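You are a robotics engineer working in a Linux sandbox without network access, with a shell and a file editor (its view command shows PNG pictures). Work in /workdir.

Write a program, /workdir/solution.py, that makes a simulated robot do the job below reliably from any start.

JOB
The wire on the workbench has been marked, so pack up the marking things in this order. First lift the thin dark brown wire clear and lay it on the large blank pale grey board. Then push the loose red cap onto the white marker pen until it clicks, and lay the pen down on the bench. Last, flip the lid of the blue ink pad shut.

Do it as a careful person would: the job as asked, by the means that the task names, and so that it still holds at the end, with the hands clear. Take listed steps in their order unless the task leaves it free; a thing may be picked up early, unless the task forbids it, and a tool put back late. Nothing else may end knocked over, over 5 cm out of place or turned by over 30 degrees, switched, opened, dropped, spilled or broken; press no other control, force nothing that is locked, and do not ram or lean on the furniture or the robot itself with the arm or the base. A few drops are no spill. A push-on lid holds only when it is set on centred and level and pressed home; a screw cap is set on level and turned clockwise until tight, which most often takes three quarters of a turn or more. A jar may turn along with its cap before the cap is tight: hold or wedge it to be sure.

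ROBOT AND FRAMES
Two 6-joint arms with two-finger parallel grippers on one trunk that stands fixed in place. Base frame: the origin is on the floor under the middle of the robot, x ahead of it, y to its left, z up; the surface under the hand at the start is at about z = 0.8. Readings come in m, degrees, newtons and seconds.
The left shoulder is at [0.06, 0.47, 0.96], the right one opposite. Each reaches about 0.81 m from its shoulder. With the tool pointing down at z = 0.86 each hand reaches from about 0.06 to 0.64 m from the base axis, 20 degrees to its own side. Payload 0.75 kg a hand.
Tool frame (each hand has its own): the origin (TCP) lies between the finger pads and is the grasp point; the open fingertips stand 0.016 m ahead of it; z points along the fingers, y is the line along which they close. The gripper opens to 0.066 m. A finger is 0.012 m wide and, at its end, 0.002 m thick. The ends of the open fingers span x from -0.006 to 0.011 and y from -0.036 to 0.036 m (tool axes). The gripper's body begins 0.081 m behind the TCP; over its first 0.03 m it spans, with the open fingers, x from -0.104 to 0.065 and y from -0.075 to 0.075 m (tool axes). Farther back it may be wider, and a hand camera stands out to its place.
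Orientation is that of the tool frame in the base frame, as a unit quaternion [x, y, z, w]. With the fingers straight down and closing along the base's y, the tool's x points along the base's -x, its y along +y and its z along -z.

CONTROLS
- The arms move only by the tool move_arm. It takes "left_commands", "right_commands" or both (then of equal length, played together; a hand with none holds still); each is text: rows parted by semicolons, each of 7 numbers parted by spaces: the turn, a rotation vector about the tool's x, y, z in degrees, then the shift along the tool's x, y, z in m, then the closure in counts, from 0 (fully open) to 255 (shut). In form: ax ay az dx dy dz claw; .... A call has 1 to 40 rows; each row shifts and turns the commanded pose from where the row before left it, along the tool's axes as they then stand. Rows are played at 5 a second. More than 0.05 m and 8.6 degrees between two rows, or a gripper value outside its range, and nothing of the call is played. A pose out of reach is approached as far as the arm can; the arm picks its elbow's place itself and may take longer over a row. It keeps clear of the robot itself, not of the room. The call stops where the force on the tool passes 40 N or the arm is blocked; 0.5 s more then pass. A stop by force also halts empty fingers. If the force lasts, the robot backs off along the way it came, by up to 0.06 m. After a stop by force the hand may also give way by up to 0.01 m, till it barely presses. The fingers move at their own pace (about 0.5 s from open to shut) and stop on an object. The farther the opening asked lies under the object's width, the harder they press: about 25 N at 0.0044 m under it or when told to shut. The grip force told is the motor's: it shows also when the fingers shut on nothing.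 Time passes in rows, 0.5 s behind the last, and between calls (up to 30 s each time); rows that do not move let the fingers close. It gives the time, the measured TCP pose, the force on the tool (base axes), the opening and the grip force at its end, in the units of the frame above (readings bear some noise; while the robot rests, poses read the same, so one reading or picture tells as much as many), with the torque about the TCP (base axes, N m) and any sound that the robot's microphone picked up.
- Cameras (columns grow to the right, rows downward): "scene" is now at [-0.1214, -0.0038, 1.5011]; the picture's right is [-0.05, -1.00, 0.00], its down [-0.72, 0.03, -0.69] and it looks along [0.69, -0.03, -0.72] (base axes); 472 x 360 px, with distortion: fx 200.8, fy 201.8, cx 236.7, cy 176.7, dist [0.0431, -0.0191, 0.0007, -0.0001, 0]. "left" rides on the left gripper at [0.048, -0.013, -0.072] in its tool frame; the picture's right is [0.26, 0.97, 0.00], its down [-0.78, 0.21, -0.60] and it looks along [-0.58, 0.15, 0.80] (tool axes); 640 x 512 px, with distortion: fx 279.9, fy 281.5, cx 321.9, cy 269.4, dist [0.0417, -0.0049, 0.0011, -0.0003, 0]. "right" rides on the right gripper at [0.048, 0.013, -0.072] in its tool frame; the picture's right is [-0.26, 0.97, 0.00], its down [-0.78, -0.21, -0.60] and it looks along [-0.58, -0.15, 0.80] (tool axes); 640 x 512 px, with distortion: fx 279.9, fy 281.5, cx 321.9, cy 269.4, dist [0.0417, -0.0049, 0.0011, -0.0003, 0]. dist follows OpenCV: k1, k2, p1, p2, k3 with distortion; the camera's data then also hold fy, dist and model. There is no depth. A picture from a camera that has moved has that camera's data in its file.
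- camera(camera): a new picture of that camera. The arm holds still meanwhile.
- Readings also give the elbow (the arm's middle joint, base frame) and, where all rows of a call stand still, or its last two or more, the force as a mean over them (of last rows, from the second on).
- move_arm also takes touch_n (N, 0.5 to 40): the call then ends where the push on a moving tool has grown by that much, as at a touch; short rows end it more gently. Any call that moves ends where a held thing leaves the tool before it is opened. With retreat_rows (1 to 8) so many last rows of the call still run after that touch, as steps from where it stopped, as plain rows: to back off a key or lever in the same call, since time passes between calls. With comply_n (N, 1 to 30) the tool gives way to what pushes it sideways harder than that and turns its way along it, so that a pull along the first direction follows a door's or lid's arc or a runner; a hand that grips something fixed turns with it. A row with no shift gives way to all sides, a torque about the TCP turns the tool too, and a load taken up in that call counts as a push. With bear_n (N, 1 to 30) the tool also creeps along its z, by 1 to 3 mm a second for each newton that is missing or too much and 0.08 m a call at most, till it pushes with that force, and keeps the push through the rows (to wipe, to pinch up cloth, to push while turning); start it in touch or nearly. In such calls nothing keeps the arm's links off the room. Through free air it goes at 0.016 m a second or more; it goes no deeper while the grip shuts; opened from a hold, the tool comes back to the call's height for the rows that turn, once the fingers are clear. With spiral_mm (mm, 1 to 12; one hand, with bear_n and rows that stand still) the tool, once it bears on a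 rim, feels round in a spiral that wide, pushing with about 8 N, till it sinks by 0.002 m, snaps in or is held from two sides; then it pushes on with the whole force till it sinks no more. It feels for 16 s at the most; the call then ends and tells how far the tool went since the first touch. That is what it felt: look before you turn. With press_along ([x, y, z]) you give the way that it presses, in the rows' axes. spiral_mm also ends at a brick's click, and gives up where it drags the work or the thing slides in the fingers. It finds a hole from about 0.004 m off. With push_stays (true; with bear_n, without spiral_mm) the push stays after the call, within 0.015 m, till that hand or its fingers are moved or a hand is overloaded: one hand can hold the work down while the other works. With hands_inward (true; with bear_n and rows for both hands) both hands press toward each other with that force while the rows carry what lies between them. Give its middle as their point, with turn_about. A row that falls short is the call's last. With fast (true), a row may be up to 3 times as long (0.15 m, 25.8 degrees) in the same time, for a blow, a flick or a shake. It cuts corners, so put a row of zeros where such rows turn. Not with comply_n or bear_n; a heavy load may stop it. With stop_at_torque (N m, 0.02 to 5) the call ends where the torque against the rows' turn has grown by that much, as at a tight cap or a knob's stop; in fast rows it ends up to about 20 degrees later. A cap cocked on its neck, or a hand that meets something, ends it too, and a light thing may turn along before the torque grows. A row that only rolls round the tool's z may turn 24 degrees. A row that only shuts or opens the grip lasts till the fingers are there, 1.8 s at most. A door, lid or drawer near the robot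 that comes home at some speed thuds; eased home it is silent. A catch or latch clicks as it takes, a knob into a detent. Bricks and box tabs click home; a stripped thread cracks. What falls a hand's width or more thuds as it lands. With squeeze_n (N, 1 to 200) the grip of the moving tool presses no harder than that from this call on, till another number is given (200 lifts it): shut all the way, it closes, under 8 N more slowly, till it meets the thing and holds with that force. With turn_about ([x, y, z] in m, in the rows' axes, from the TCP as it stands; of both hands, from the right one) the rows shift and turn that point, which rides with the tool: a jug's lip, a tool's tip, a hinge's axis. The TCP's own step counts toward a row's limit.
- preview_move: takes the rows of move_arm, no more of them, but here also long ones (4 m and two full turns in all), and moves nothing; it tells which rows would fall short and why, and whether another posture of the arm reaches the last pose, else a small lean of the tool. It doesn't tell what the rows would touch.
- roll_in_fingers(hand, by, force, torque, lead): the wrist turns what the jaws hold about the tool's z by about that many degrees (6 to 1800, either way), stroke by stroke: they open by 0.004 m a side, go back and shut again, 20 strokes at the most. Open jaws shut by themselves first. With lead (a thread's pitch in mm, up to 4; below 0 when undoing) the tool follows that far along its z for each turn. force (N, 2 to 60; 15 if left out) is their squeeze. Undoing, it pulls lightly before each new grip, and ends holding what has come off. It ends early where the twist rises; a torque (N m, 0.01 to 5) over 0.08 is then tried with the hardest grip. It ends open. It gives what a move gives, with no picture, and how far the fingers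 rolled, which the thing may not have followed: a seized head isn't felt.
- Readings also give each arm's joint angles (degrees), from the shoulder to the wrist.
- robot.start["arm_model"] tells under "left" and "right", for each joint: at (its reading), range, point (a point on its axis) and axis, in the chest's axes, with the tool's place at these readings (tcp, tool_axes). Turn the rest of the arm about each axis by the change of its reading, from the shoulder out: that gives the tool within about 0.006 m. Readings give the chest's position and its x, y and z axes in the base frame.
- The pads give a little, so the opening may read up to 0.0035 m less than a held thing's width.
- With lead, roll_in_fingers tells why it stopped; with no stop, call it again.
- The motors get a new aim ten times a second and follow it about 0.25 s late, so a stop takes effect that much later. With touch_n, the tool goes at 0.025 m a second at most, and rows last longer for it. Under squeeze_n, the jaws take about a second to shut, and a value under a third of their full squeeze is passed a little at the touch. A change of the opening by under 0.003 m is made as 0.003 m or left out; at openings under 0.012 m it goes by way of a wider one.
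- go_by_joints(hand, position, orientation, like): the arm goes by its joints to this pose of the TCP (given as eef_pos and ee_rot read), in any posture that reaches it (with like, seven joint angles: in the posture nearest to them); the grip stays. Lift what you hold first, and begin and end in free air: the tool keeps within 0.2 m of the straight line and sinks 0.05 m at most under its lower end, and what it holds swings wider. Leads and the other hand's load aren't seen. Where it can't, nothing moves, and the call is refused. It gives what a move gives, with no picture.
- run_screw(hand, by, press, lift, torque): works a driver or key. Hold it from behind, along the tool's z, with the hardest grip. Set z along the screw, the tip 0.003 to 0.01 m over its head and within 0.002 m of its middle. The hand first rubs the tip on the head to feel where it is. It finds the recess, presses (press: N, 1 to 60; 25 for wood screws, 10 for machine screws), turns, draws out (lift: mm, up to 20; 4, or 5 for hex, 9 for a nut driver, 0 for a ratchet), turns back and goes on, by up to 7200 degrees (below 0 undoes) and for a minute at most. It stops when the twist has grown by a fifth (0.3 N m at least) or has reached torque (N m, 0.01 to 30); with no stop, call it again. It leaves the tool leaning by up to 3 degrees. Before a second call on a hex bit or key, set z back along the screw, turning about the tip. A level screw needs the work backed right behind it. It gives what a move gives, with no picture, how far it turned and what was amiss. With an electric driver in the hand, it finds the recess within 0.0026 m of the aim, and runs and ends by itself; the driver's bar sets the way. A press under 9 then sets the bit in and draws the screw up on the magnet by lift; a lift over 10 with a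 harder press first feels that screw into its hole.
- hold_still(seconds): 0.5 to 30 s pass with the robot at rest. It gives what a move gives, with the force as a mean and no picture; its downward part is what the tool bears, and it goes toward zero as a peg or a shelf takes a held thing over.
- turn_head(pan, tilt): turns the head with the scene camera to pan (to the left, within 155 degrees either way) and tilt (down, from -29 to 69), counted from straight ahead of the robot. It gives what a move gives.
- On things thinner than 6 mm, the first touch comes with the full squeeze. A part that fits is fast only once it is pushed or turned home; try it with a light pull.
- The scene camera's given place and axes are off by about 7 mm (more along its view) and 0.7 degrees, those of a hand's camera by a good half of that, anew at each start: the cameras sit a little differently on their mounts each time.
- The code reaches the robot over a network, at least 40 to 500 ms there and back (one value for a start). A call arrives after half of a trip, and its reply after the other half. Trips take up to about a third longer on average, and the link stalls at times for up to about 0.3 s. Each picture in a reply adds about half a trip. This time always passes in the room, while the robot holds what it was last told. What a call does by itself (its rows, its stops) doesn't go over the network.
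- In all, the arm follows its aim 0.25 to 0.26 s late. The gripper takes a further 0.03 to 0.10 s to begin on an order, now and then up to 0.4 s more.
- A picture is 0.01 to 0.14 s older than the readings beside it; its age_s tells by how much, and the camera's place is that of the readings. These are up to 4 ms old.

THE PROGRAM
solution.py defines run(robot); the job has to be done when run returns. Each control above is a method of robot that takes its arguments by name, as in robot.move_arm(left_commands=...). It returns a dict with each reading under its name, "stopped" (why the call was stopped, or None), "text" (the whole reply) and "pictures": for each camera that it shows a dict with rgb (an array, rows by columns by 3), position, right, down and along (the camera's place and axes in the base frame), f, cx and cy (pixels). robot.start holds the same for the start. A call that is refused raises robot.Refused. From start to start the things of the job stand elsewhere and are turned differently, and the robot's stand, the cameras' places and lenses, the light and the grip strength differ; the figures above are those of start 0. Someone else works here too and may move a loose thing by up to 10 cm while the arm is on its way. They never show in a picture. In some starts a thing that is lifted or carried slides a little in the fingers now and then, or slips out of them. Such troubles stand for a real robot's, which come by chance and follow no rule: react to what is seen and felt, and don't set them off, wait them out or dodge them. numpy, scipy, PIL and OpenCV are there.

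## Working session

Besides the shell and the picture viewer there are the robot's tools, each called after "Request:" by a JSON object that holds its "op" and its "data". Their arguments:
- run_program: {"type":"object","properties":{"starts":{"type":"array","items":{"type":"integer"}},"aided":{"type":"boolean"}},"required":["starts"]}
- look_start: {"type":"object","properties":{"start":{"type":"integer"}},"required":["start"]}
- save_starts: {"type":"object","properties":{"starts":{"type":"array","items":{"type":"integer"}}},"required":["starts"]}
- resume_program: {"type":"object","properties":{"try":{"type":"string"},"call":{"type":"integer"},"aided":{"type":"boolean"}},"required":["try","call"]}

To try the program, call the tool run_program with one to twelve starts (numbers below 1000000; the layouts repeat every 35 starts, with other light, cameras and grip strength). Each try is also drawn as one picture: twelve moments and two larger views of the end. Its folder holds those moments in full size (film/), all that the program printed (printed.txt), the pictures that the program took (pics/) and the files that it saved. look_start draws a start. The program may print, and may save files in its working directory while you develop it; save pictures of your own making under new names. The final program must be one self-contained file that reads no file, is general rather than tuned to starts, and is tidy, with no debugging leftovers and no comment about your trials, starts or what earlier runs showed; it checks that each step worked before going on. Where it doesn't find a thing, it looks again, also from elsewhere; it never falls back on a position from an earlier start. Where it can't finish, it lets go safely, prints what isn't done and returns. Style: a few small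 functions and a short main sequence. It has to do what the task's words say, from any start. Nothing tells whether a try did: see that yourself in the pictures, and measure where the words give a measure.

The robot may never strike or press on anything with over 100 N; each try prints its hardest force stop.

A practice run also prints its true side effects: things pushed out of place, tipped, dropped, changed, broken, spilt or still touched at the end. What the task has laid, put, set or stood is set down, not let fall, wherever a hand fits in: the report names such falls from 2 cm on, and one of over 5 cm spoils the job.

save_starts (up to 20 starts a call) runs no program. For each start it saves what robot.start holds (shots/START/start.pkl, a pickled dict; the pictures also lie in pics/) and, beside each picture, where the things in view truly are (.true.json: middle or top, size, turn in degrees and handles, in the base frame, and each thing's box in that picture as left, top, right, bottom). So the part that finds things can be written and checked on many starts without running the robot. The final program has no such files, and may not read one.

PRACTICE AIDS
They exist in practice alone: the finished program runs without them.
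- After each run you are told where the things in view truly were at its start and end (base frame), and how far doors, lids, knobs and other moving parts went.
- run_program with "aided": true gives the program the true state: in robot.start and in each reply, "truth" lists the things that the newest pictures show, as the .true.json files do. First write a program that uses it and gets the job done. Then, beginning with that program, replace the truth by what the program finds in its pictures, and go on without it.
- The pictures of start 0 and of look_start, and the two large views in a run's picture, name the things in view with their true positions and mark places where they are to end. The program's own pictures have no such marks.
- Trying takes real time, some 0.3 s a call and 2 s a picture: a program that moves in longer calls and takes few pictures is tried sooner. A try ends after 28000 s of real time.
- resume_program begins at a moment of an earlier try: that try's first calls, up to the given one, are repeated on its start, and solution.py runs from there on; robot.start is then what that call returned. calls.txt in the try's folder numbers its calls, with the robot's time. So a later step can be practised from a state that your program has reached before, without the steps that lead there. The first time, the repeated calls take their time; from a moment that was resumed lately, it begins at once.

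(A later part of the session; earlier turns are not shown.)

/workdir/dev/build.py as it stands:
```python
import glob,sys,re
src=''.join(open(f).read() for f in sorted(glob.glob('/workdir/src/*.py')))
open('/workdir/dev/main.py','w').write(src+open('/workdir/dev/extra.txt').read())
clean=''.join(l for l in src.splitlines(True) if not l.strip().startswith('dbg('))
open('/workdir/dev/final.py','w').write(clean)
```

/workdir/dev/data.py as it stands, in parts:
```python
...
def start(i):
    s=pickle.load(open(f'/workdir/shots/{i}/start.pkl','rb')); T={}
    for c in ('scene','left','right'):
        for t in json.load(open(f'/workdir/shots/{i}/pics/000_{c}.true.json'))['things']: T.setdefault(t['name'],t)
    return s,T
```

View /tmp/ends.png

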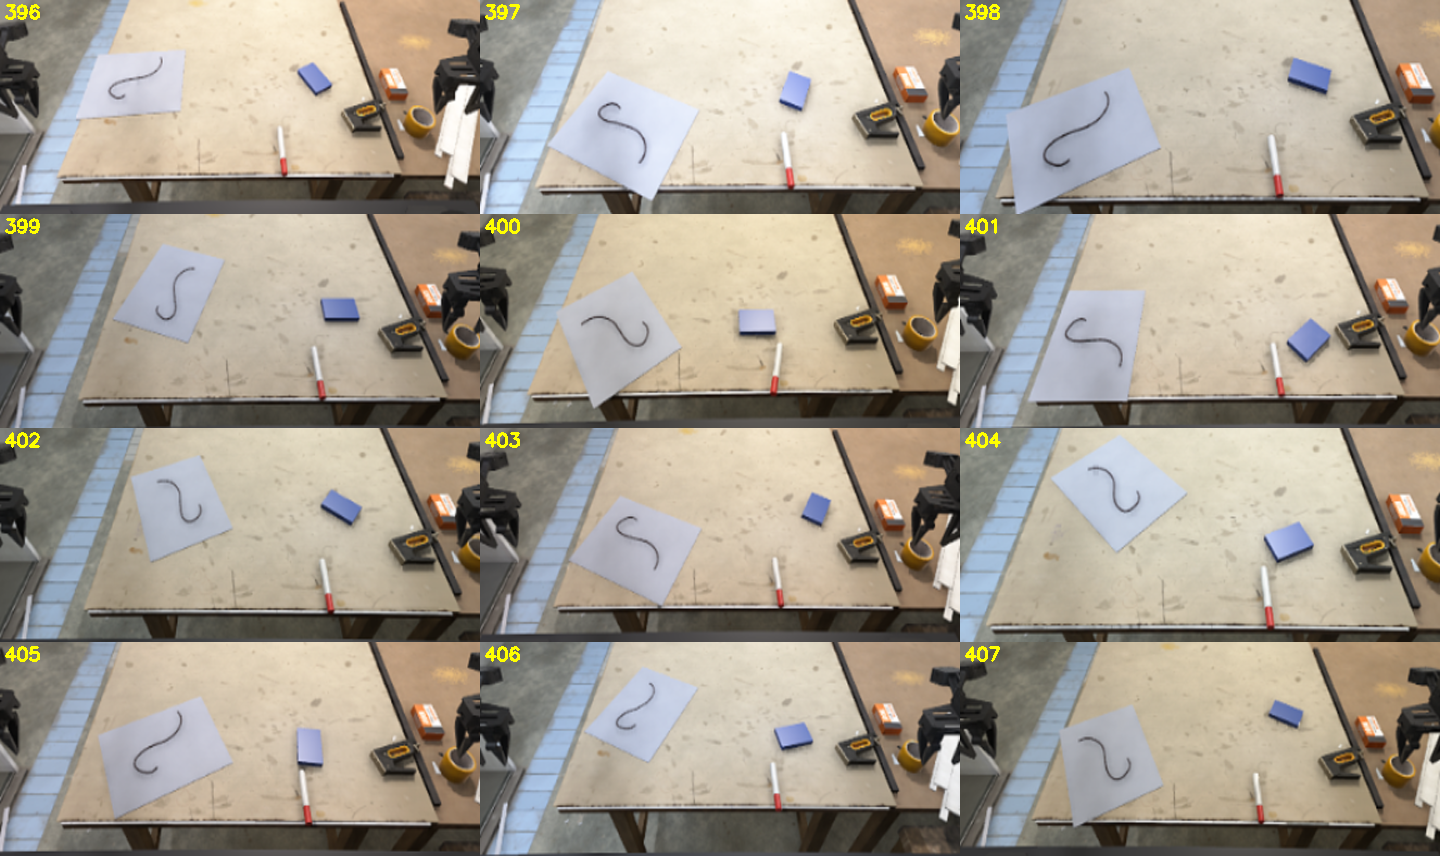

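View /workdir/runs/059_start405/film.png

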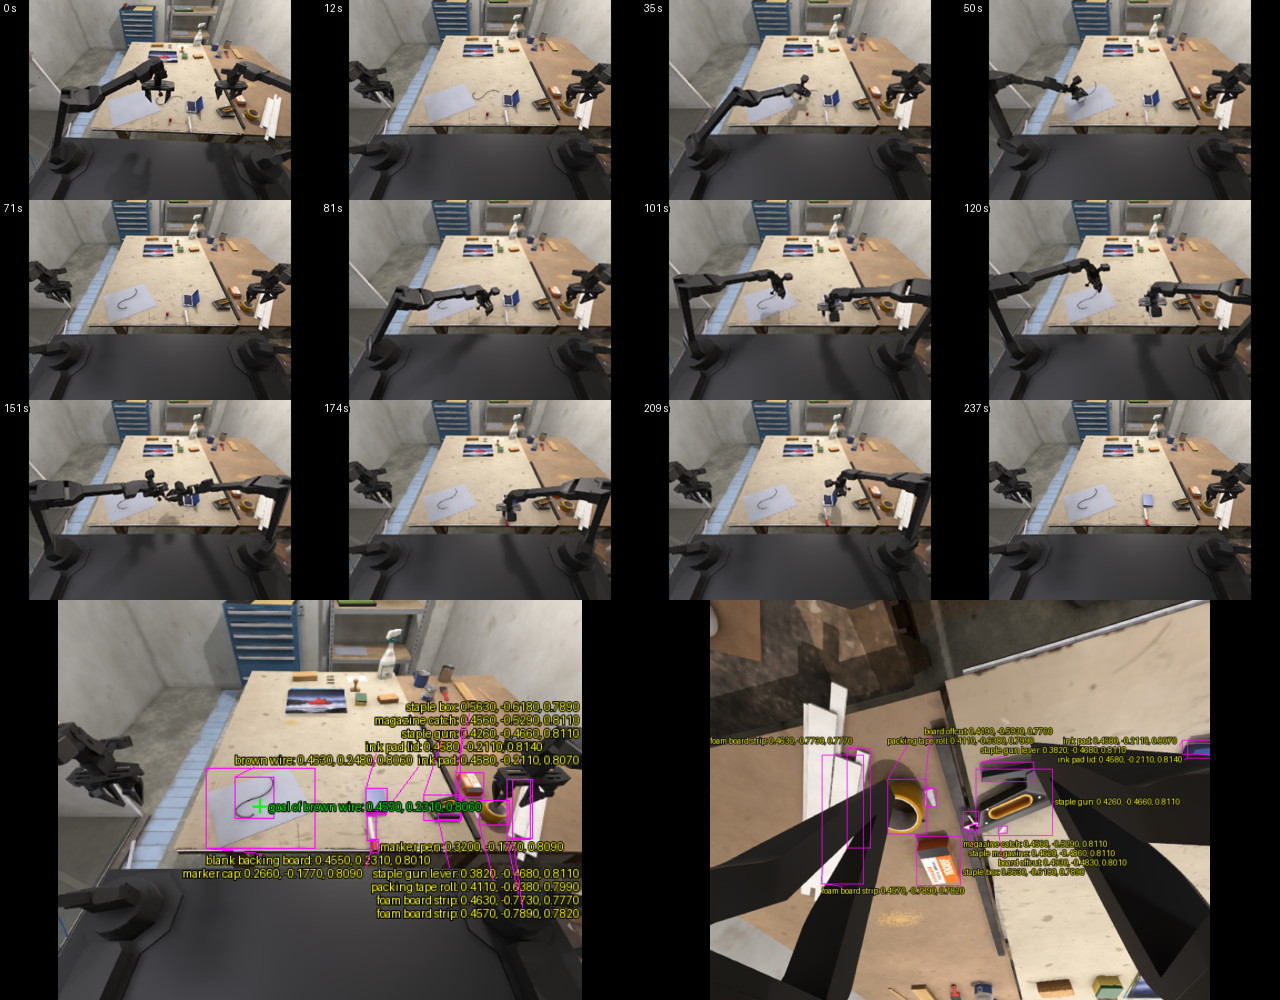

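```bash
cd /workdir; cat dev/full.py; cat dev/summ.py; python3 dev/build.py; cmp dev/final.py dev/cand_058.py && echo same_final; cp dev/full.py solution.py
```

```text
import sys; sys.path.insert(0,'/workdir/dev')
import main, spy
def run(robot):
    main.run(spy.attach(main,robot))
import sys,re,glob
for r in sorted(sum([glob.glob('/workdir/runs/'+a+'*') for a in sys.argv[1:]],[]),key=lambda r:(r.split('_')[0],int(r.split('start')[1].split('_')[0]))):
    L=open(r+'/log.txt').read().splitlines(); n=lambda k: sum(k in l for l in L)
    val=lambda k,i=2: [l.split()[i] for l in L if k in l]
    print(r.split('/')[-1],'homes w%d c%d p%d l%d'%tuple(n('* home_in '+k) for k in ('wire','cap','pen','ink')),'margin',*val('* laid 0')+val('* laid -'),
      'sights',n('* sight'),'slide',n('* slide_on'),'push',*[l.split()[2]+'/'+l.split()[3][:5] for l in L if '* push' in l],'layp',n('* laid pen'),'lid',*val('* lid height',3),
      *(['setups',n('* set_up')] if n('* set_up') else []),*[l for l in L if '* FAULT' in l])
    k=0
    for i,l in enumerate(L):
        if 'STOP' in l or 'REFUSED' in l or ('>>' in l and 'snap' not in l and 'stops so far' not in l and not ('thud' in l and 'press' in L[i-1])):
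            k+=1
            if k<4: print('     ',(re.sub(r'\s+',' ',L[i-1])[:50]+' ' if '>>' in l else '')+re.sub(r'\s+',' ',l)[:130])
    P=[l for l in open(r+'/printed.txt').read().splitlines() if l.strip() and 'FAULT' not in l]
    if P: print('      printed:',str(P[-3:])[:200])
same_final
```

Request:
{"op": "run_program", "data": {"starts": [405]}}

```text
start 405: the program ran to its end; ended at 250 s after 168 calls; force stops 0; side effects: none; picture: runs/060_start405/film.png
truly, at the start (base frame, m): brown wire middle [0.524, -0.032, 0.803]; blank backing board middle [0.454, 0.231, 0.801], turned -64.0 degrees; marker pen middle [0.299, -0.18, 0.809], turned -90.0 degrees; ink pad lid middle [0.453, -0.266, 0.84], turned to 110.1 degrees (shut 0.0, open 179.0); staple gun middle [0.426, -0.466, 0.811], turned -73.0 degrees; staple gun lever middle [0.382, -0.468, 0.811], turned to -0.0 degrees (shut 0.0, open 26.0); marker cap middle [0.33, -0.05, 0.82], turned -90.0 degrees; ink pad middle [0.459, -0.212, 0.807], turned 174.0 degrees; board offcut middle [0.493, -0.483, 0.801], turned -90.0 degrees; magazine catch middle [0.456, -0.529, 0.811], turned to -0.0 degrees (shut 0.0, open 28.0); board offcut middle [0.419, -0.593, 0.776], turned -90.0 degrees; packing tape roll middle [0.411, -0.638, 0.799], turned -90.0 degrees; moulding chip middle [0.458, -0.625, 0.777], turned -90.0 degrees; staple box middle [0.563, -0.618, 0.789], turned 179.0 degrees; moulding length middle [0.665, -0.549, 0.782], turned -1.0 degrees
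truly, at the end (base frame, m): brown wire middle [0.468, 0.253, 0.806]; blank backing board middle [0.464, 0.235, 0.801], turned -64.0 degrees; marker pen middle [0.32, -0.179, 0.809], turned -90.0 degrees; ink pad lid middle [0.457, -0.211, 0.814], turned to -0.0 degrees (shut 0.0, open 179.0); staple gun lever middle [0.382, -0.468, 0.811], turned to -0.0 degrees (shut 0.0, open 26.0); staple gun middle [0.426, -0.466, 0.811], turned -73.0 degrees; magazine catch middle [0.456, -0.529, 0.811], turned to -0.0 degrees (shut 0.0, open 28.0); staple magazine middle [0.462, -0.486, 0.811], slid to 0.0003 (shut 0.0, open 0.09); packing tape roll middle [0.411, -0.638, 0.799], turned -90.0 degrees; board offcut middle [0.419, -0.593, 0.776], turned -90.0 degrees; board offcut middle [0.493, -0.483, 0.801], turned -90.0 degrees; staple box middle [0.563, -0.618, 0.789], turned 179.0 degrees; marker cap middle [0.266, -0.179, 0.809], turned 90.0 degrees; ink pad middle [0.457, -0.211, 0.807], turned 174.0 degrees; foam board strip middle [0.463, -0.773, 0.777], turned -37.0 degrees; foam board strip middle [0.457, -0.789, 0.782], turned -37.0 degrees
truly, parts that move: ink pad lid turns from 0 (shut) to 179 (open) degrees: 110.1 at the start, -0 to 110.1 on the way, -0 at the end; staple gun lever turns from 0 (shut) to 26 (open) degrees: -0 at the start, -0 to -0 on the way, -0 at the end; magazine catch turns from 0 (shut) to 28 (open) degrees: -0 at the start, -0 to -0 on the way, -0 at the end; staple magazine slides from 0 (shut) to 90 (open) mm: 0.3 at the start, 0.3 to 0.3 on the way, 0.3 at the end
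```

```bash
cd /workdir; cat src/h_lid.py; cat src/d_hand.py; cat > solution.py <<'E'
def run(robot):
    print(robot.start["text"])
E
```

```text
# ---------------------------------------------------------------- the ink pad

LID_ANGLES = (0, 30, 70, LID_OPEN, 135)
# The stroke, as the place of the fingers' flank behind the hinge and the height of their tips above it.
# It climbs till the lid is past upright, since the lid's edge clings to the fingers and must rise.
RISE = [(0.074, 0.02), (0.064, 0.02), (0.054, 0.022), (0.044, 0.029), (0.034, 0.037), (0.024, 0.044),
        (0.013, 0.051), (0.0, 0.056), (-0.015, 0.058)]
FALL = [(-0.026, 0.05), (-0.036, 0.038), (-0.045, 0.022)]


def stroke(pad, axes):
    """The tool's poses that push the lid over with the flank of the shut fingers, which widen and may lean."""
    _, across, along = pad.pose.R[:, 1] @ axes
    overhang = max(0.15 + along + 0.5 * abs(across), 0)
    tips = [(behind + overhang * (0.07 - up), up) for behind, up in RISE] + FALL
    return [Pose(pad.pose(HINGE + [0, behind, up]) - FINGERTIP * axes[:, 2], axes) for behind, up in tips]


def plan_stroke(hand, pad):
    """The easiest stroke, with the fingers as upright and as square to the lid as the arm allows.

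    A hand that is over the ink pad already keeps facing the same way if it can.
    """
    options, across = [], heading(bearing(pad.pose.p - SHOULDER[hand.side]) + 90)
    is_near = norm((hand.pose.p - pad.pose.p)[:2]) < 0.15
    for flip, skew, lean in box([0, 180], [-12, 0, 12], range(0, 45, 3)):
        way = stroke(pad, turn(across, -lean) @ attitude(bearing(-pad.pose.R[:, 1]) + flip + skew))
        cost = 4 * sum(strain(hand.side, way[k]) for k in (0, 4, -1)) + (lean / 20) ** 2 + (skew / 15) ** 2
        options.append((cost + flip / 600 + is_near * (angle(hand.pose.R[:, 1], way[0].R[:, 1]) / 60) ** 2, way))
    dbg('stroke', min(options, key=first)[0], min(options, key=first)[1][0], np.round(joints(hand.side, min(options, key=first)[1][0])[0]))
    return min(options, key=first)[1]


def shut_lid(rig):
    """Push the lid over and down. Tells whether it is shut, by its height under the fingers and by sight."""
    def spot(view):
        pad = find_pad(view, rig.pad)
        rig.pad = pad or rig.pad
        return pad and Pose(pad.pose([0, 0.015, 0.1]), plan_stroke(hand, pad)[0].R)

    hand = rig.right
    home_in(hand, spot, "ink pad")
    way = plan_stroke(hand, rig.pad)
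    hand.grip(0)
    hand.go(way[0].moved(0.08 * UP), tries=2, within=0.004)
    hand.go(way[0].moved(0.02 * UP), pace=0.012)
    for pose in way:
        hand.go(pose, pace=0.007, tries=3, within=0.005)
        dbg('tip', 1000 * (rig.pad.pose.inverse()(hand.pose(FINGERTIP * UP)) - HINGE).round(3), 1000 * (hand.pose.p - pose.p).round(3))
    touch_down(hand, (3, 5, 8))
    height = hand.pose(FINGERTIP * UP)[2] - BENCH
    hand.go(hand.pose.moved(0.03 * UP), pace=0.005)
    hand.go(hand.pose.moved(0.12 * UP))
    hand.grip(JAWS)
    view = hand.look()
    rig.pad = find_pad(view, rig.pad, LID_ANGLES) or rig.pad
    dbg('lid height', height, pad_patch(view)[1])
    return abs(height - PAD_TOP) < 0.008 and pad_patch(view)[1] < 0.2


# ---------------------------------------------------------------- the job

STEPS = [(move_wire, "laying the wire on the board"), (pack_pen, "capping the pen and laying it down"),
         (shut_lid, "shutting the ink pad")]


def attempt(step, rig):
    """Do the step, and again if it didn't work or something slipped."""
    for _ in range(6):
        try:
            if step(rig):
                return
        except (Slipped, ValueError, rig.robot.Refused) as trouble:
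            print(f"Trying again: {trouble}.")
    raise Failed("it didn't work in six tries")


def withdraw(hand):
    """Set down whatever the hand still holds, and draw it back."""
    if hand.load:
        place = CLEARING + [0, 0.2 * SHOULDER[hand.side][1], FINGERTIP + CAP_HALF]
        put_down(hand, Pose(place, attitude(bearing(place - SHOULDER[hand.side]))))
    park(hand)


def run(robot):
    rig, todo = Rig(robot), list(STEPS)
    rig.call("turn_head", pan=0, tilt=48)
    park(rig.left)
    for hand in rig.right, rig.left:
        calibrate(hand)
        park(hand)
    try:
        while todo:
            attempt(todo[0][0], rig)
            todo.pop(0)
    except Failed as reason:
        print(f"Stopped: {reason}. Not done: " + "; ".join(text for _, text in todo) + ".")
    for hand in rig.left, rig.right:
        with suppress(Slipped, robot.Refused):
            withdraw(hand)


# ---------------------------------------------------------------- the arms

HIGH, EMPTY = 0.96, 0.0012


def joints(side, pose):
    """The arm's joint angles for a tool pose, and how far its wrist is from the shoulder."""
    wrist = pose.p - WRIST * pose.z - SHOULDER[side]
    reach, yaw = norm(wrist), bearing(wrist)
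    across = heading(yaw + 90)
    bend = np.arccos(min((UPPER_ARM ** 2 + reach ** 2 - FOREARM ** 2) / (2 * UPPER_ARM * reach), 1))
    upper = np.cos(bend) * unit(wrist) + np.sin(bend) * np.cross(unit(wrist), across)
    forearm = unit(wrist - UPPER_ARM * upper)
    hinge = unit(np.cross(forearm, pose.z))
    shoulder = twist(UP, upper, across) - 11.3
    sign = 1 if side == "right" else -1
    return [sign * yaw, shoulder, 0.0, twist(UP, forearm, across) - shoulder, sign * twist(across, hinge, forearm),
            angle(forearm, pose.z), sign * twist(hinge, pose.R[:, 1], pose.z)], reach


def strain(side, pose):
    """How near the arm comes to its limits: 0 at ease, about 1 at a limit."""
    (_, shoulder, _, _, roll, pitch, spin), reach = joints(side, pose)
    over = [(reach - 0.56) / 0.035, (0.24 - reach) / 0.06, (shoulder - 58) / 10, (abs(roll) - 90) / 40,
            (35 - pitch) / 20, (pitch - 112) / 12, (abs(spin) - 155) / 17]
    return np.sum(np.maximum(over, 0) ** 2)


def hull(opening):
    """The gripper as boxes in the tool frame: their least and greatest corners."""
    half = opening / 2
    return np.array([[(-0.006, -half - 0.01, -0.004), (0.012, half + 0.01, FINGERTIP)],
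                     [(-0.012, -half - 0.028, -0.04), (0.02, half + 0.028, -0.004)],
                     [(-0.025, -half - 0.045, -0.081), (0.03, half + 0.045, -0.04)],
                     [(-0.104, -0.04, -0.14), (0.07, 0.04, -0.075)],
                     [(-0.035, -0.075, -0.14), (0.04, 0.075, -0.081)]])


def skin(opening):
    return np.vstack([box(*np.linspace(low, high, 3).T) for low, high in hull(opening)])


def clearance(pose, opening, points):
    """How far the points stay from the gripper in that pose."""
    local = pose.inverse()(points)[:, None]
    low, high = hull(opening).transpose(1, 0, 2)
    beyond = np.maximum(low - local, local - high)
    return np.min(norm(np.maximum(beyond, 0)) + np.minimum(beyond.max(-1), 0), initial=1.0)


class Hand:
    """One arm with its gripper and its camera."""

    def __init__(self, rig, side):
        self.rig, self.side, self.claw = rig, side, 0
        self.mount, self.sureness = None, 0.3
        self.load, self.held = None, IDENTITY

    @property
    def pose(self):
        place, quaternion = self.rig.state[self.side + "_eef_pos"], self.rig.state[self.side + "_ee_rot"]
        return Pose(np.array(place), Rotation.from_quat(quaternion).as_matrix())

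    @property
    def opening(self):
        return self.rig.state[self.side + "_opening"]

    def play(self, steps, **options):
        """Play rows, each a turn and a shift in the tool's axes. Tells whether all of them ran."""
        for start in range(0, len(steps), 40):
            rows = [" ".join(f"{x:.5f}" for x in step) + f" {self.claw}" for step in steps[start:start + 40]]
            if self.rig.call("move_arm", **{self.side + "_commands": "; ".join(rows)}, **options)["stopped"]:
                return False
        return True

    def follow(self, way, pace=0.025, **options):
        """Go in straight lines through these poses, by at most pace metres a row."""
        here, steps = self.pose, []
        for there in way:
            spin = Rotation.from_matrix(here.R.T @ there.R).as_rotvec()
            count = int(max(norm(there.p - here.p) / pace, np.degrees(norm(spin)) / 7)) + 1
            for left in range(count, 0, -1):
                shift = here.inverse()(there.p) / left
                steps.append(np.r_[np.degrees(spin) / count, shift])
                here = here * Pose(shift, Rotation.from_rotvec(spin / count).as_matrix())
        return self.play(steps, **options)

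    def go(self, pose, pace=0.025, tries=1, within=0.0015):
        """Go to the pose; further tries make up for what the soft joints leave undone."""
        for _ in range(tries):
            if not self.follow([pose], pace):
                return False
            if norm(self.pose.p - pose.p) < within:
                break
        return True

    def rise(self, z):
        """Draw the hand back and up, at least to that height."""
        if self.pose.p[2] < z - 0.01:
            self.go(self.pose.moved((z - self.pose.p[2]) * (UP - self.pose.z * [0.7, 0.7, 0])))

    def travel(self, pose):
        """Go to a pose that may lie far off, high over the things on the bench."""
        if norm(pose.p - self.pose.p) > 0.05 or norm(pose.R - self.pose.R).max() > 0.35:
            self.rise(HIGH)
            over = pose.moved(max(HIGH - pose.p[2], 0) * UP)
            try:
                self.rig.call("go_by_joints", hand=self.side, position=over.p.tolist(),
                              orientation=Rotation.from_matrix(over.R).as_quat().tolist(),
                              like=[float(a) for a in joints(self.side, over)[0]])
            except self.rig.robot.Refused:
                self.go(over)
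        if norm(pose.p - self.pose.p) > 0.015 or norm(pose.R - self.pose.R).max() > 0.08:
            self.go(pose)

    def press(self, direction, force, rows=6):
        """Creep along the direction till the tool pushes with that force."""
        return self.play(np.zeros((rows, 6)), bear_n=force, press_along=(self.pose.R.T @ direction).tolist())

    def grip(self, opening):
        self.claw = int(round(255 * (1 - np.clip(opening / JAWS, 0, 1))))
        self.play(np.zeros((1, 6)))

    def take(self, name):
        self.grip(0)
        if self.opening < EMPTY:
            raise Slipped(name)
        self.load = name

    def let_go(self, opening):
        self.load = None
        self.grip(opening)

    def look(self):
        """A view from the hand. The open fingertips in it tell how the camera sits on its mount."""
        view = View(self.rig.picture(self.side))
        self.mount = self.mount or self.pose.inverse() * view.pose
        view.pose = self.pose * self.mount
        if self.opening > JAWS - 0.001 and self.sureness < 0.5:
            motion, (share,) = fit([(view, TIPS, self.pose)], self.pose, (0.004, 0.4), (24, 20, 12, 6, 3, 2))
            dbg('mount', self.side, share, self.pose.inverse() * motion * self.pose)
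            if share > self.sureness:
                view.pose = motion.inverse() * view.pose
                self.mount, self.sureness = self.pose.inverse() * view.pose, share
        return view


class Rig:
    """The robot, with its latest readings."""

    def __init__(self, robot):
        self.robot, self.state, self.heard = robot, dict(robot.start), ""
        self.left, self.right = Hand(self, "left"), Hand(self, "right")
        self.pad, self.pen_place, self.skew, self.capped = None, None, IDENTITY, False

    @property
    def obstacles(self):
        return pad_points(self.pad) if self.pad else np.zeros((0, 3))

    def call(self, control, **arguments):
        reply = getattr(self.robot, control)(**arguments)
        self.state.update(reply)
        self.heard += "".join(line for line in reply["text"].splitlines() if "heard" in line)
        for hand in self.left, self.right:
            if hand.load and hand.opening < EMPTY:
                lost, hand.load = hand.load, None
                raise Slipped(lost)
        return reply

    def picture(self, camera):
        return self.call("camera", camera=camera)["pictures"][camera]
```

Request:
{"op": "resume_program", "data": {"try": "059_start405", "call": 122}}

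```text
start 405: the program ran to its end; ended at 187 s after 0 calls; force stops 1, the hardest at 40 N; side effects: none; picture: runs/061_start405/film.png
truly, at the start (base frame, m): brown wire middle [0.524, -0.032, 0.803]; blank backing board middle [0.454, 0.231, 0.801], turned -64.0 degrees; marker pen middle [0.299, -0.18, 0.809], turned -90.0 degrees; ink pad lid middle [0.453, -0.266, 0.84], turned to 110.1 degrees (shut 0.0, open 179.0); staple gun middle [0.426, -0.466, 0.811], turned -73.0 degrees; staple gun lever middle [0.382, -0.468, 0.811], turned to -0.0 degrees (shut 0.0, open 26.0); marker cap middle [0.33, -0.05, 0.82], turned -90.0 degrees; ink pad middle [0.459, -0.212, 0.807], turned 174.0 degrees; board offcut middle [0.493, -0.483, 0.801], turned -90.0 degrees; magazine catch middle [0.456, -0.529, 0.811], turned to -0.0 degrees (shut 0.0, open 28.0); board offcut middle [0.419, -0.593, 0.776], turned -90.0 degrees; packing tape roll middle [0.411, -0.638, 0.799], turned -90.0 degrees; moulding chip middle [0.458, -0.625, 0.777], turned -90.0 degrees; staple box middle [0.563, -0.618, 0.789], turned 179.0 degrees; moulding length middle [0.665, -0.549, 0.782], turned -1.0 degrees
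truly, at the end (base frame, m): brown wire middle [0.463, 0.248, 0.806]; blank backing board middle [0.455, 0.231, 0.801], turned -64.0 degrees; marker pen middle [0.32, -0.177, 0.809], turned -90.0 degrees; ink pad lid middle [0.453, -0.266, 0.84], turned to 110.1 degrees (shut 0.0, open 179.0); staple gun lever middle [0.382, -0.468, 0.811], turned to -0.0 degrees (shut 0.0, open 26.0); staple gun middle [0.426, -0.466, 0.811], turned -73.0 degrees; magazine catch middle [0.456, -0.529, 0.811], turned to -0.0 degrees (shut 0.0, open 28.0); staple magazine middle [0.462, -0.486, 0.811], slid to 0.0003 (shut 0.0, open 0.09); packing tape roll middle [0.411, -0.638, 0.799], turned -90.0 degrees; board offcut middle [0.419, -0.593, 0.776], turned -90.0 degrees; board offcut middle [0.493, -0.483, 0.801], turned -90.0 degrees; staple box middle [0.563, -0.618, 0.789], turned 179.0 degrees; marker cap middle [0.266, -0.177, 0.809], turned 90.0 degrees; ink pad middle [0.459, -0.212, 0.807], turned 174.0 degrees; foam board strip middle [0.463, -0.773, 0.777], turned -37.0 degrees; foam board strip middle [0.457, -0.789, 0.782], turned -37.0 degrees
truly, parts that move: ink pad lid turns from 0 (shut) to 179 (open) degrees: 110.1 at the start, 110.1 to 110.1 on the way, 110.1 at the end; staple gun lever turns from 0 (shut) to 26 (open) degrees: -0 at the start, -0 to -0 on the way, -0 at the end; magazine catch turns from 0 (shut) to 28 (open) degrees: -0 at the start, -0 to -0 on the way, -0 at the end; staple magazine slides from 0 (shut) to 90 (open) mm: 0.3 at the start, 0.3 to 0.3 on the way, 0.3 at the end
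t: 187.2
left_eef_pos: [0.2794, 0.5005, 1.0154]
left_ee_rot: [0.001, 1.0, -0.001, -0.009]
left_ft_force: [3.4, 0.5, -0.7]
left_torque: [0.03, -0.04, 0.08]
left_opening: 0.0451
left_grip_force: 0.0
left_joint angles: [-7.8, -24.8, 0.0, 122.9, 0.0, 83.0, -7.9]
left_elbow: [-0.0111, 0.46, 1.2571]
right_eef_pos: [0.2834, -0.5002, 1.0154]
right_ee_rot: [-0.005, 1.0, 0.002, -0.01]
right_ft_force: [14.4, -1.4, 2.5]
right_torque: [-0.17, -0.37, 0.02]
right_opening: 0.0659
right_grip_force: 0.1
right_joint angles: [-7.7, -24.0, 0.0, 122.3, 0.0, 82.9, -8.4]
right_elbow: [-0.0071, -0.4609, 1.258]
chest position: [0.0001, 0.0001, 0.96]
chest axes: [[1.0, 0.0, 0.0], [0.0, 1.0, 0.0], [0.0, 0.0, 1.0]]
head pan, tilt: [0.1, 48.0]
stops so far: 1, the hardest at 40 N
```

Request:
{"op": "resume_program", "data": {"try": "059_start405", "call": 37}}

```text
start 405: the program ran to its end; ended at 64 s after 0 calls; force stops 1, the hardest at 40 N; side effects: backing board is still touched; picture: runs/062_start405/film.png
truly, at the start (base frame, m): brown wire middle [0.524, -0.032, 0.803]; blank backing board middle [0.454, 0.231, 0.801], turned -64.0 degrees; marker pen middle [0.299, -0.18, 0.809], turned -90.0 degrees; ink pad lid middle [0.453, -0.266, 0.84], turned to 110.1 degrees (shut 0.0, open 179.0); staple gun middle [0.426, -0.466, 0.811], turned -73.0 degrees; staple gun lever middle [0.382, -0.468, 0.811], turned to -0.0 degrees (shut 0.0, open 26.0); marker cap middle [0.33, -0.05, 0.82], turned -90.0 degrees; ink pad middle [0.459, -0.212, 0.807], turned 174.0 degrees; board offcut middle [0.493, -0.483, 0.801], turned -90.0 degrees; magazine catch middle [0.456, -0.529, 0.811], turned to -0.0 degrees (shut 0.0, open 28.0); board offcut middle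 [0.419, -0.593, 0.776], turned -90.0 degrees; packing tape roll middle [0.411, -0.638, 0.799], turned -90.0 degrees; moulding chip middle [0.458, -0.625, 0.777], turned -90.0 degrees; staple box middle [0.563, -0.618, 0.789], turned 179.0 degrees; moulding length middle [0.665, -0.549, 0.782], turned -1.0 degrees
truly, at the end (base frame, m): brown wire middle [0.463, 0.248, 0.806]; blank backing board middle [0.455, 0.231, 0.801], turned -64.0 degrees; marker pen middle [0.299, -0.18, 0.809], turned -90.0 degrees; ink pad lid middle [0.453, -0.266, 0.84], turned to 110.1 degrees (shut 0.0, open 179.0); staple gun lever middle [0.382, -0.468, 0.811], turned to -0.0 degrees (shut 0.0, open 26.0); staple gun middle [0.426, -0.466, 0.811], turned -73.0 degrees; magazine catch middle [0.456, -0.529, 0.811], turned to -0.0 degrees (shut 0.0, open 28.0); staple magazine middle [0.462, -0.486, 0.811], slid to 0.0003 (shut 0.0, open 0.09); packing tape roll middle [0.411, -0.638, 0.799], turned -90.0 degrees; board offcut middle [0.419, -0.593, 0.776], turned -90.0 degrees; board offcut middle [0.493, -0.483, 0.801], turned -90.0 degrees; marker cap middle [0.33, -0.05, 0.82], turned -90.0 degrees; staple box middle [0.563, -0.618, 0.789], turned 179.0 degrees; ink pad middle [0.459, -0.212, 0.807], turned 174.0 degrees; foam board strip middle [0.463, -0.773, 0.777], turned -37.0 degrees; foam board strip middle [0.457, -0.789, 0.782], turned -37.0 degrees
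truly, parts that move: ink pad lid turns from 0 (shut) to 179 (open) degrees: 110.1 at the start, 110.1 to 110.1 on the way, 110.1 at the end; staple gun lever turns from 0 (shut) to 26 (open) degrees: -0 at the start, -0 to -0 on the way, -0 at the end; magazine catch turns from 0 (shut) to 28 (open) degrees: -0 at the start, -0 to -0 on the way, -0 at the end; staple magazine slides from 0 (shut) to 90 (open) mm: 0.3 at the start, 0.3 to 0.3 on the way, 0.3 at the end
t: 63.8
left_eef_pos: [0.4589, 0.2399, 0.8155]
left_ee_rot: [0.503, 0.774, -0.211, 0.321]
left_ft_force: [-0.8, 1.0, 4.9]
left_mean force: [-1.37, 1.01, 5.32]
left_torque: [-0.3, 0.04, -0.04]
left_opening: 0.0115
left_grip_force: 0.0
left_joint angles: [16.3, 26.2, 0.0, 119.1, 87.2, 33.0, -126.4]
left_elbow: [0.2381, 0.4181, 1.2029]
right_eef_pos: [0.2796, -0.5001, 1.016]
right_ee_rot: [0.0, 1.0, 0.001, -0.01]
right_ft_force: [-0.8, -0.4, -0.8]
right_mean force: [-0.57, -0.04, -0.06]
right_torque: [-0.03, -0.01, -0.01]
right_opening: 0.0659
right_grip_force: 0.1
right_joint angles: [-7.7, -24.7, 0.0, 122.7, -0.1, 83.1, -7.7]
right_elbow: [-0.0109, -0.4599, 1.2568]
left joints allow a turn about the tool's z of: [50.0, -300.0]
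chest position: [-0.0, 0.0, 0.96]
chest axes: [[1.0, 0.0, 0.0001], [0.0, 1.0, 0.0001], [-0.0001, -0.0001, 1.0]]
head pan, tilt: [0.1, 48.0]
stops so far: 1, the hardest at 40 N
```

```bash
cd /workdir; cat src/e_take.py src/f_wire.py; sed -n 1,60p runs/060_start405/log.txt | cut -c1-220
```

```text
# ---------------------------------------------------------------- looking for things and taking them

PARK = {side: Pose(np.array([0.28, y, 1.02]), attitude(0)) for side, y in (("left", 0.5), ("right", -0.5))}
FAR, NEAR = 0.12, 0.04
TO_PAD = Pose(np.array([0.002, 0.0, 0.002]), np.eye(3))


def cramp(gap, least):
    return np.maximum(1 - gap / least, 0) ** 2


def hardship(side, pose, opening, obstacles):
    """The cost of a tool pose: strain, and nearness of the gripper to the bench and the obstacles."""
    body = pose(skin(opening)[54:])[:, 2].min() - BENCH
    return strain(side, pose) + cramp(body, 0.02) + cramp(clearance(pose, opening, obstacles), 0.015)


def easiest(hand, point, head, opening, lean=0, play=12, sway=50):
    """Cost and pose of the easiest grasp at the point, facing within about play of head, and sway of lean."""
    options, obstacles = [], hand.rig.obstacles
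    for skew, tilt, _ in box(range(-45, 46, 15), range(-35, 55, 5), [0]):
        if abs(skew) < 1.5 * play:
            pose = Pose(point, attitude(head + skew, tilt)) * TO_PAD.inverse()
            cost = hardship(hand.side, pose, opening, obstacles)
            options.append((cost + ((tilt - lean) / sway) ** 2 + (skew / play) ** 2, pose))
    return min(options, key=first)


def above(pose, height):
    return pose.moved(pose.z * height / pose.z[2])


def park(hand):
    hand.travel(PARK[hand.side])


def calibrate(hand):
    """Hold the open fingers over bare bench till the camera has seen them well."""
    side = np.sign(SHOULDER[hand.side][1])
    for x, y in (0.33, 0.2), (0.36, 0.1), (0.3, 0.3):
        if hand.sureness < 0.5:
            hand.travel(Pose(np.array([x, side * y, 0.97]), attitude(-side * 25)))
            hand.look()


def overview(rig):
    for hand in rig.left, rig.right:
        if not hand.load:
            park(hand)
    view = View(rig.picture("scene"))
    rig.pad = find_pad(view, rig.pad) or rig.pad
    return view


def look_round(hand, head_first=True):
    """One view after another, from the head and from the hand at several places."""
    if head_first:
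        yield overview(hand.rig)
    for x, y in (0.3, 0.0), (0.3, 0.2), (0.3, -0.2), (0.25, 0.35), (0.25, -0.35):
        pose = Pose(np.array([x, y, 1.0]), attitude(0))
        if strain(hand.side, pose) < 3:
            hand.travel(pose)
            yield hand.look()
    if not head_first:
        yield overview(hand.rig)


def search(hand, spot, name, head_first=True):
    """What spot finds in the first view that shows it."""
    for view in look_round(hand, head_first):
        found = spot(view)
        if found is not None:
            return found
    raise Failed(f"the {name} is not to be seen within reach")


def home_in(hand, spot, name):
    """Bring the open hand just over the grasp that spot finds, looking again on the way."""
    def in_reach(view):
        found = spot(view)
        return found if found is not None and strain(hand.side, found) < 8 else None

    hand.grip(JAWS)
    grasp, height, misses = search(hand, in_reach, name), FAR, 0
    for looks in range(12):
        if height == FAR:
            hand.travel(above(grasp, FAR).moved(0.025 * grasp.R[:, 0]))
        else:
            hand.go(above(grasp, NEAR), tries=2, within=0.004)
        seen = in_reach(hand.look())
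        dbg('home_in', name, height, grasp, seen)
        if seen is None:
            if height == FAR:
                grasp, misses = search(hand, in_reach, name, head_first=misses % 2 == 0), misses + 1
            height = FAR
            continue
        off = norm(seen.p - grasp.p) + 0.001 * angle(seen.R[:, 1], grasp.R[:, 1])
        if height == NEAR and off < 0.02 + 0.005 * looks:
            return seen
        grasp, height = seen, NEAR if off < 0.06 else FAR
    raise Failed(f"the hand doesn't get to the {name}")


def touch_down(hand, forces=(2, 4)):
    """Lower the tool till it sinks no more under each of these forces, then take the load off."""
    for force in forces:
        for _ in range(6):
            before = hand.pose.p[2]
            if not hand.press(-UP, force) or before - hand.pose.p[2] < 0.002:
                break
    hand.go(hand.pose.moved(0.002 * UP))


def pick_up(hand, grasp, opening, name):
    """Come down on a low thing till the fingertips rest on the bench, and grip it."""
    hand.grip(opening)
    hand.go(above(grasp, 0.008), pace=0.012, tries=2)
    touch_down(hand)
    hand.take(name)


def sidestep(rig, points):
    """A short level shift that takes these points clear of the ink pad, whose lid may overhang them."""
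    shifts = box(np.arange(-0.02, 0.065, 0.01), np.arange(-0.06, 0.065, 0.01), [0])
    return min(shifts, key=lambda shift: 4 * cramp(pad_gap(rig.pad, points + shift), 0.04) + (norm(shift) / 0.06) ** 2)


def lift(hand, points, height):
    """Lift the thing that lies along these points."""
    start, aside = hand.pose, sidestep(hand.rig, points)
    hand.follow([start.moved(shift) for shift in (0.012 * UP, 0.016 * UP + aside, height * UP + aside)], pace=0.012)


def put_down(hand, place, aside=0.0):
    """Set what the hand holds down with the tool at that place, coming down that far aside of it, and draw back."""
    hand.travel(place.moved(0.1 * UP + aside))
    for shift in aside, 0.0:
        hand.go(place.moved(0.015 * UP + shift), pace=0.012, tries=2, within=0.004)
    touch_down(hand)
    hand.let_go(0.024)
    hand.grip(0.04)
    hand.go(hand.pose.moved(0.09 * UP), pace=0.012)
    hand.grip(JAWS)


# ---------------------------------------------------------------- the wire

CLEAR = 0.55


def locate_board(hand):
    """The board in the first view that shows it clearly, or else in the clearest one."""
    best = (0.35, None)
    for view in look_round(hand):
        best = max(best, find_board(view), key=first)
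        if best[0] > CLEAR:
            break
    if best[1] is None:
        raise Failed("the board is not to be seen")
    return best[1]


def pinch(hand, wire):
    """The best grasp across the wire: near its middle, where it is straight, and below the hand once that is near."""
    options, is_near = [], hand.pose.p[2] < BENCH + 0.08
    for point in wire[np.unique(np.round(wire / 0.012), axis=0, return_index=True)[1]]:
        piece = wire[norm(wire - point) < 0.02]
        if len(piece) > 4:
            sizes, along = spread(piece)
            point = wire[norm(wire - point) < 0.007].mean(0)
            outward = bearing(along * (along @ (point - SHOULDER[hand.side])))
            cost, pose = easiest(hand, point * [1, 1, 0] + (BENCH + FINGERTIP) * UP, outward, 0.035, play=5)
            cost += (norm(point - wire.mean(0)) / 0.04) ** 2 + (sizes[1] / 0.006) ** 2
            options.append((cost + is_near * (norm(hand.pose.inverse()(point)[:2]) / 0.02) ** 2, pose))
    return min(options, key=first)[1]


def take_wire(hand):
    """Take the wire and lift it clear.

    Gives the tool's pose and the wire's points as it was taken, and how far from there it seemed to be from afar.
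    """
    def spot(view):
        nonlocal wire, from_afar
        if wire is None:
            wire = from_afar = find_wire(view)
        else:
            wire = track_wire(view, wire)
        dbg('wire', None if wire is None else wire.mean(0), '@brown wire')
        return None if wire is None else pinch(hand, wire)

    wire = from_afar = None
    pick_up(hand, home_in(hand, spot, "wire"), 0.035, "wire")
    taken = hand.pose
    lift(hand, wire, 0.13)
    return taken, wire, (from_afar - wire[:len(from_afar)]).mean(0)


def plan_laying(hand, taken, wire, board):
    """The tool's pose that has the wire level in the middle of the board, even if it has rolled in the fingers."""
    wire = np.vstack([wire, taken(taken.inverse()(wire) * [1, -1, 1])])
    middle = np.r_[cv2.minEnclosingCircle(np.float32(1000 * wire[:, :2]))[0], 1000 * BENCH] / 1000
    head, lean = bearing(taken.R[:, 1]) - 90, twist(taken.z, -UP, taken.R[:, 1])
    options = []
    for degrees in range(-90, 91, 10):
        move = Pose(board.p, turn(UP, degrees)) * IDENTITY.moved(-middle)
        cost, pose = easiest(hand, move(taken(TO_PAD.p)), head + degrees, 0.035, lean, play=5, sway=25)
        options.append((cost + 3 * cramp(margin(board, move(wire)).min(), 0.06) + (degrees / 150) ** 2, pose))
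    dbg('laying', head, lean, *min(options, key=first))
    return min(options, key=first)[1]


def wire_margin(hand):
    """How far the wire keeps inside the board's edges."""
    board = locate_board(hand)
    wire = search(hand, lambda view: find_wire(view, board), "wire")
    dbg('laid', margin(board, wire).min(), '@brown wire')
    return margin(board, wire).min()


def move_wire(rig):
    """Lay the wire on the board. Tells whether it lies there."""
    hand = rig.left
    board = locate_board(hand)
    taken, wire, error = take_wire(hand)
    for _ in range(3):
        place = plan_laying(hand, taken, wire, board.moved(-0.7 * error.clip(-0.025, 0.025)))
        hand.go(place.moved(0.12 * UP))
        before, (_, board) = board, max((CLEAR, board), find_board(View(rig.picture("scene"))), key=first)
        dbg('board', before, board, '@blank backing board')
        if norm(board.p - before.p) < 0.02:
            break
    hand.go(place.moved(0.012 * UP), pace=0.012, tries=2, within=0.005)
    touch_down(hand)
    hand.let_go(0.012)
    hand.grip(0.035)
    hand.go(hand.pose.moved(0.06 * UP), pace=0.012)
    return wire_margin(hand) > 0.008
#1 t1.2   
#2 t3.7 park/travel  L [0.2816 0.4995 1.0161] F[11. -0.  6.] o0.0659 g0 
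#3 t5.2 calibrate/travel  R [ 0.3274 -0.2052  0.9658] F[-11. -11.  -2.] o0.0659 g0 
#4 PIC 1 right calibrate/look
    * mount right 0.5425 [p[0.002  0.0013 0.0007] z[0.001 0.001 1.   ]]
#5 t7.7 park/travel  R [ 0.2827 -0.4998  1.0151] F[14. -1.  3.] o0.0659 g0 
#6 t9.7 calibrate/travel  L [0.3268 0.2046 0.9649] F[-10.  10.  -3.] o0.0659 g0 
#7 PIC 2 left calibrate/look
    * mount left 0.5489 [p[ 0.0018 -0.0002 -0.0072] z[-0.004 -0.003  1.   ]]
#8 t12.2 park/travel  L [0.2827 0.5001 1.0163] F[12.  1.  3.] o0.0659 g0 
#9 PIC 3 scene attempt/move_wire/locate_board/look_round/overview
    * find_pad 0.7409 0.4254 [p[ 0.4799 -0.2145  0.8   ] z[0. 0. 1.]] 174.0000 110 {} {}
    * find_board 0.9730 [0.48 0.24 0.  ] 116 {}
#10 t15.9 take_wire/home_in/grip  L [0.2808 0.5003 1.0161] F[10.  2.  2.] o0.0659 g0 
#11 PIC 4 scene attempt/move_wire/take_wire/home_in/search/look_round/overview
    * find_pad 0.7423 0.4235 [p[ 0.4802 -0.2144  0.8   ] z[0. 0. 1.]] 174.0000 110 {} {}
    * wire? 0.0800 [ 0.2778 -0.3182  0.803 ] 0.2468 0.1188 59 0.0000 0.0000
    * wire? 0.0800 [ 0.4563 -0.1823  0.803 ] 0.1146 0.1568 37 0.3788 0.0172
    * wire? 0.0800 [ 0.5464 -0.0228  0.803 ] 0.2368 0.2351 95 1.0000 0.1148
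    * wire? 0.1400 [0.262  0.1081 0.803 ] 0.1780 0.4649 31 0.0000 0.0000
    * wire? 0.1400 [ 0.5464 -0.0228  0.803 ] 0.2368 0.2351 95 1.0000 0.1148
    * wire? 0.2500 [0.262  0.1081 0.803 ] 0.1780 0.4649 31 0.0000 0.0000
    * wire? 0.2500 [0.2631 0.384  0.803 ] 0.1430 0.6784 25 0.0000 0.0000
    * wire? 0.4000 [0.262 0.108 0.803] 0.1780 0.4668 31 0.0000 0.0000
    * wire? 0.4000 [0.2631 0.384  0.803 ] 0.1430 0.6784 25 0.0000 0.0000
    * wire [ 0.5464 -0.0228  0.803 ] {}
#12 t19.1 take_wire/home_in/travel  L [0.4433 0.0522 0.9504] F[-11.  14.  -1.] o0.0659 g0 
#13 t20.3 home_in/travel/go  L [0.4491 0.0414 0.9312] F[ 3. -2.  7.] o0.0659 g0 
#14 PIC 5 left attempt/move_wire/take_wire/home_in/look
    * track 0.6036 [-0.024 -0.014  0.   ]
    * wire [ 0.5224 -0.0368  0.803 ] {}
    * home_in wire 0.1200 [p[ 0.5258 -0.0209  0.8188] z[ 0.438 -0.37  -0.819]] [p[ 0.5126 -0.0413  0.8188] z[ 0.448 -0.359 -0.819]]
#15 t23.0 take_wire/home_in/go  L [ 0.4888 -0.019   0.8518] F[-14.  20.   1.] o0.0659 g0 
#16 t23.9 take_wire/home_in/go  L [ 0.4914 -0.024   0.8582] F[-15.  20.   1.] o0.0659 g0 
#17 PIC 6 left attempt/move_wire/take_wire/home_in/look
    * track 0.4280 [ 0.    -0.002  0.   ]
    * wire [ 0.5224 -0.0388  0.803 ] {}
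    * home_in wire 0.0400 [p[ 0.5126 -0.0413  0.8188] z[ 0.448 -0.359 -0.819]] [p[ 0.5126 -0.0433  0.8188] z[ 0.448 -0.359 -0.819]]
#18 t26.0 take_wire/pick_up/grip  L [ 0.4921 -0.0255  0.8594] F[ 3. -3.  4.] o0.0352 g0 
#19 t27.6 take_wire/pick_up/go  L [ 0.5049 -0.0423  0.8259] F[-19.  23.   2.] o0.0352 g0 
#20 t28.6 take_wire/pick_up/go  L [ 0.5081 -0.0408  0.8266] F[-13.  17.   2.] o0.0352 g0 
#21 t30.6 pick_up/touch_down/press  L [ 0.5096 -0.0414  0.8222] F[-12.  15.   7.] o0.0352 g0 
#22 t32.6 pick_up/touch_down/press  L [ 0.5097 -0.0415  0.8222] F[-7.  7.  8.] o0.0352 g0 
#23 t34.6 pick_up/touch_down/press  L [ 0.5101 -0.0419  0.8222] F[-12.  13.   9.] o0.0352 g1 
#24 t35.6 pick_up/touch_down/go  L [ 0.5103 -0.0418  0.8222] F[-15.  18.   7.] o0.0352 g0 
#25 t36.8 pick_up/take/grip  L [ 0.5139 -0.0388  0.8218] F[-16.  22.   7.] o0.0037 g23 
#26 t40.4 move_wire/take_wire/lift  L [ 0.5092 -0.0185  0.9146] F[ -2.   3. -10.] o0.0037 g24 
    * laying -38.2164 35.3407 0.2466 [p[0.4524 0.2555 0.8248] z[ 0.213 -0.533 -0.819]]
#27 t43.7 attempt/move_wire/go  L [0.455  0.2523 0.9549] F[15. -6. -1.] o0.0037 g23 
#28 PIC 7 scene attempt/move_wire
    * find_board 0.9738 [0.48 0.24 0.  ] 116 {}
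    * board [p[0.48  0.24  0.803] z[0. 0. 1.]] [p[0.48  0.24  0.803] z[0. 0. 1.]] {}
#29 t49.1 attempt/move_wire/go  L [0.4556 0.2563 0.8523] F[6. 1. 6.] o0.0037 g23 
#30 t50.3 attempt/move_wire/go  L [0.4516 0.2564 0.8361] F[-3.  2.  4.] o0.0037 g23 
#31 t52.3 move_wire/touch_down/press  L [0.4506 0.2558 0.8275] F[-1.  1.  6.] o0.0037 g23 
#32 t54.3 move_wire/touch_down/press  L [0.4515 0.2557 0.8202] F[-0.  1.  5.] o0.0037 g23 
#33 t56.3 move_wire/touch_down/press  L [0.4519 0.2549 0.8174] F[-0.  2.  9.] o0.0037 g23 
#34 t58.3 move_wire/touch_down/press  L [0.4522 0.2547 0.8173] F[-1.  1.  7.] o0.0037 g23 
#35 t60.3 move_wire/touch_down/press  L [0.4525 0.2547 0.8174] F[-6.  2.  9.] o0.0037 g23 
#36 t61.3 move_wire/touch_down/go  L [0.4525 0.2548 0.8173] F[1. 1. 5.] o0.0037 g23 
```

Request:
{"op": "resume_program", "data": {"try": "059_start405", "call": 21}}

```text
start 405: the program ran to its end; ended at 31 s after 0 calls; force stops 0; side effects: none; picture: runs/063_start405/film.png
truly, at the start (base frame, m): brown wire middle [0.524, -0.032, 0.803]; blank backing board middle [0.454, 0.231, 0.801], turned -64.0 degrees; marker pen middle [0.299, -0.18, 0.809], turned -90.0 degrees; ink pad lid middle [0.453, -0.266, 0.84], turned to 110.1 degrees (shut 0.0, open 179.0); staple gun middle [0.426, -0.466, 0.811], turned -73.0 degrees; staple gun lever middle [0.382, -0.468, 0.811], turned to -0.0 degrees (shut 0.0, open 26.0); marker cap middle [0.33, -0.05, 0.82], turned -90.0 degrees; ink pad middle [0.459, -0.212, 0.807], turned 174.0 degrees; board offcut middle [0.493, -0.483, 0.801], turned -90.0 degrees; magazine catch middle [0.456, -0.529, 0.811], turned to -0.0 degrees (shut 0.0, open 28.0); board offcut middle [0.419, -0.593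, 0.776], turned -90.0 degrees; packing tape roll middle [0.411, -0.638, 0.799], turned -90.0 degrees; moulding chip middle [0.458, -0.625, 0.777], turned -90.0 degrees; staple box middle [0.563, -0.618, 0.789], turned 179.0 degrees; moulding length middle [0.665, -0.549, 0.782], turned -1.0 degrees
truly, at the end (base frame, m): brown wire middle [0.524, -0.032, 0.803]; blank backing board middle [0.454, 0.231, 0.801], turned -64.0 degrees; marker pen middle [0.299, -0.18, 0.809], turned -90.0 degrees; ink pad lid middle [0.453, -0.266, 0.84], turned to 110.1 degrees (shut 0.0, open 179.0); ink pad middle [0.459, -0.212, 0.807], turned 174.0 degrees; marker cap middle [0.33, -0.05, 0.82], turned -90.0 degrees; staple gun lever middle [0.382, -0.468, 0.811], turned to -0.0 degrees (shut 0.0, open 26.0); staple gun middle [0.426, -0.466, 0.811], turned -73.0 degrees; magazine catch middle [0.456, -0.529, 0.811], turned to -0.0 degrees (shut 0.0, open 28.0); staple magazine middle [0.462, -0.486, 0.811], slid to 0.0003 (shut 0.0, open 0.09); packing tape roll middle [0.411, -0.638, 0.799], turned -90.0 degrees; board offcut middle [0.419, -0.593, 0.776], turned -90.0 degrees; board offcut middle [0.493, -0.483, 0.801], turned -90.0 degrees; staple box middle [0.563, -0.618, 0.789], turned 179.0 degrees; foam board strip middle [0.463, -0.773, 0.777], turned -37.0 degrees; foam board strip middle [0.457, -0.789, 0.782], turned -37.0 degrees
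truly, parts that move: ink pad lid turns from 0 (shut) to 179 (open) degrees: 110.1 at the start, 110.1 to 110.1 on the way, 110.1 at the end; staple gun lever turns from 0 (shut) to 26 (open) degrees: -0 at the start, -0 to -0 on the way, -0 at the end; magazine catch turns from 0 (shut) to 28 (open) degrees: -0 at the start, -0 to -0 on the way, -0 at the end; staple magazine slides from 0 (shut) to 90 (open) mm: 0.3 at the start, 0.3 to 0.3 on the way, 0.3 at the end
t: 30.9
left_eef_pos: [0.5165, -0.0518, 0.8227]
left_ee_rot: [0.289, 0.89, -0.111, 0.333]
left_ft_force: [-11.7, 14.1, 9.0]
left_mean force: [-8.16, 9.97, 6.85]
left_torque: [0.45, 0.28, 0.24]
left_opening: 0.0352
left_grip_force: 0.3
left_joint angles: [51.7, 56.8, 0.0, 53.0, -19.2, 31.7, 28.5]
left_elbow: [0.2361, 0.2481, 1.0749]
right_eef_pos: [0.2798, -0.5002, 1.0154]
right_ee_rot: [0.0, 1.0, 0.0, -0.01]
right_ft_force: [5.0, -0.9, -1.3]
right_mean force: [5.33, -0.54, -0.55]
right_torque: [-0.06, -0.05, -0.03]
right_opening: 0.0659
right_grip_force: 0.1
right_joint angles: [-7.7, -24.7, 0.0, 122.8, -0.1, 83.0, -7.7]
right_elbow: [-0.0109, -0.4599, 1.2568]
left joints allow a turn about the tool's z of: [200.0, -140.0]
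chest position: [-0.0, 0.0002, 0.96]
chest axes: [[1.0, 0.0, 0.0002], [0.0, 1.0, -0.0001], [-0.0002, 0.0001, 1.0]]
head pan, tilt: [0.1, 48.0]
```

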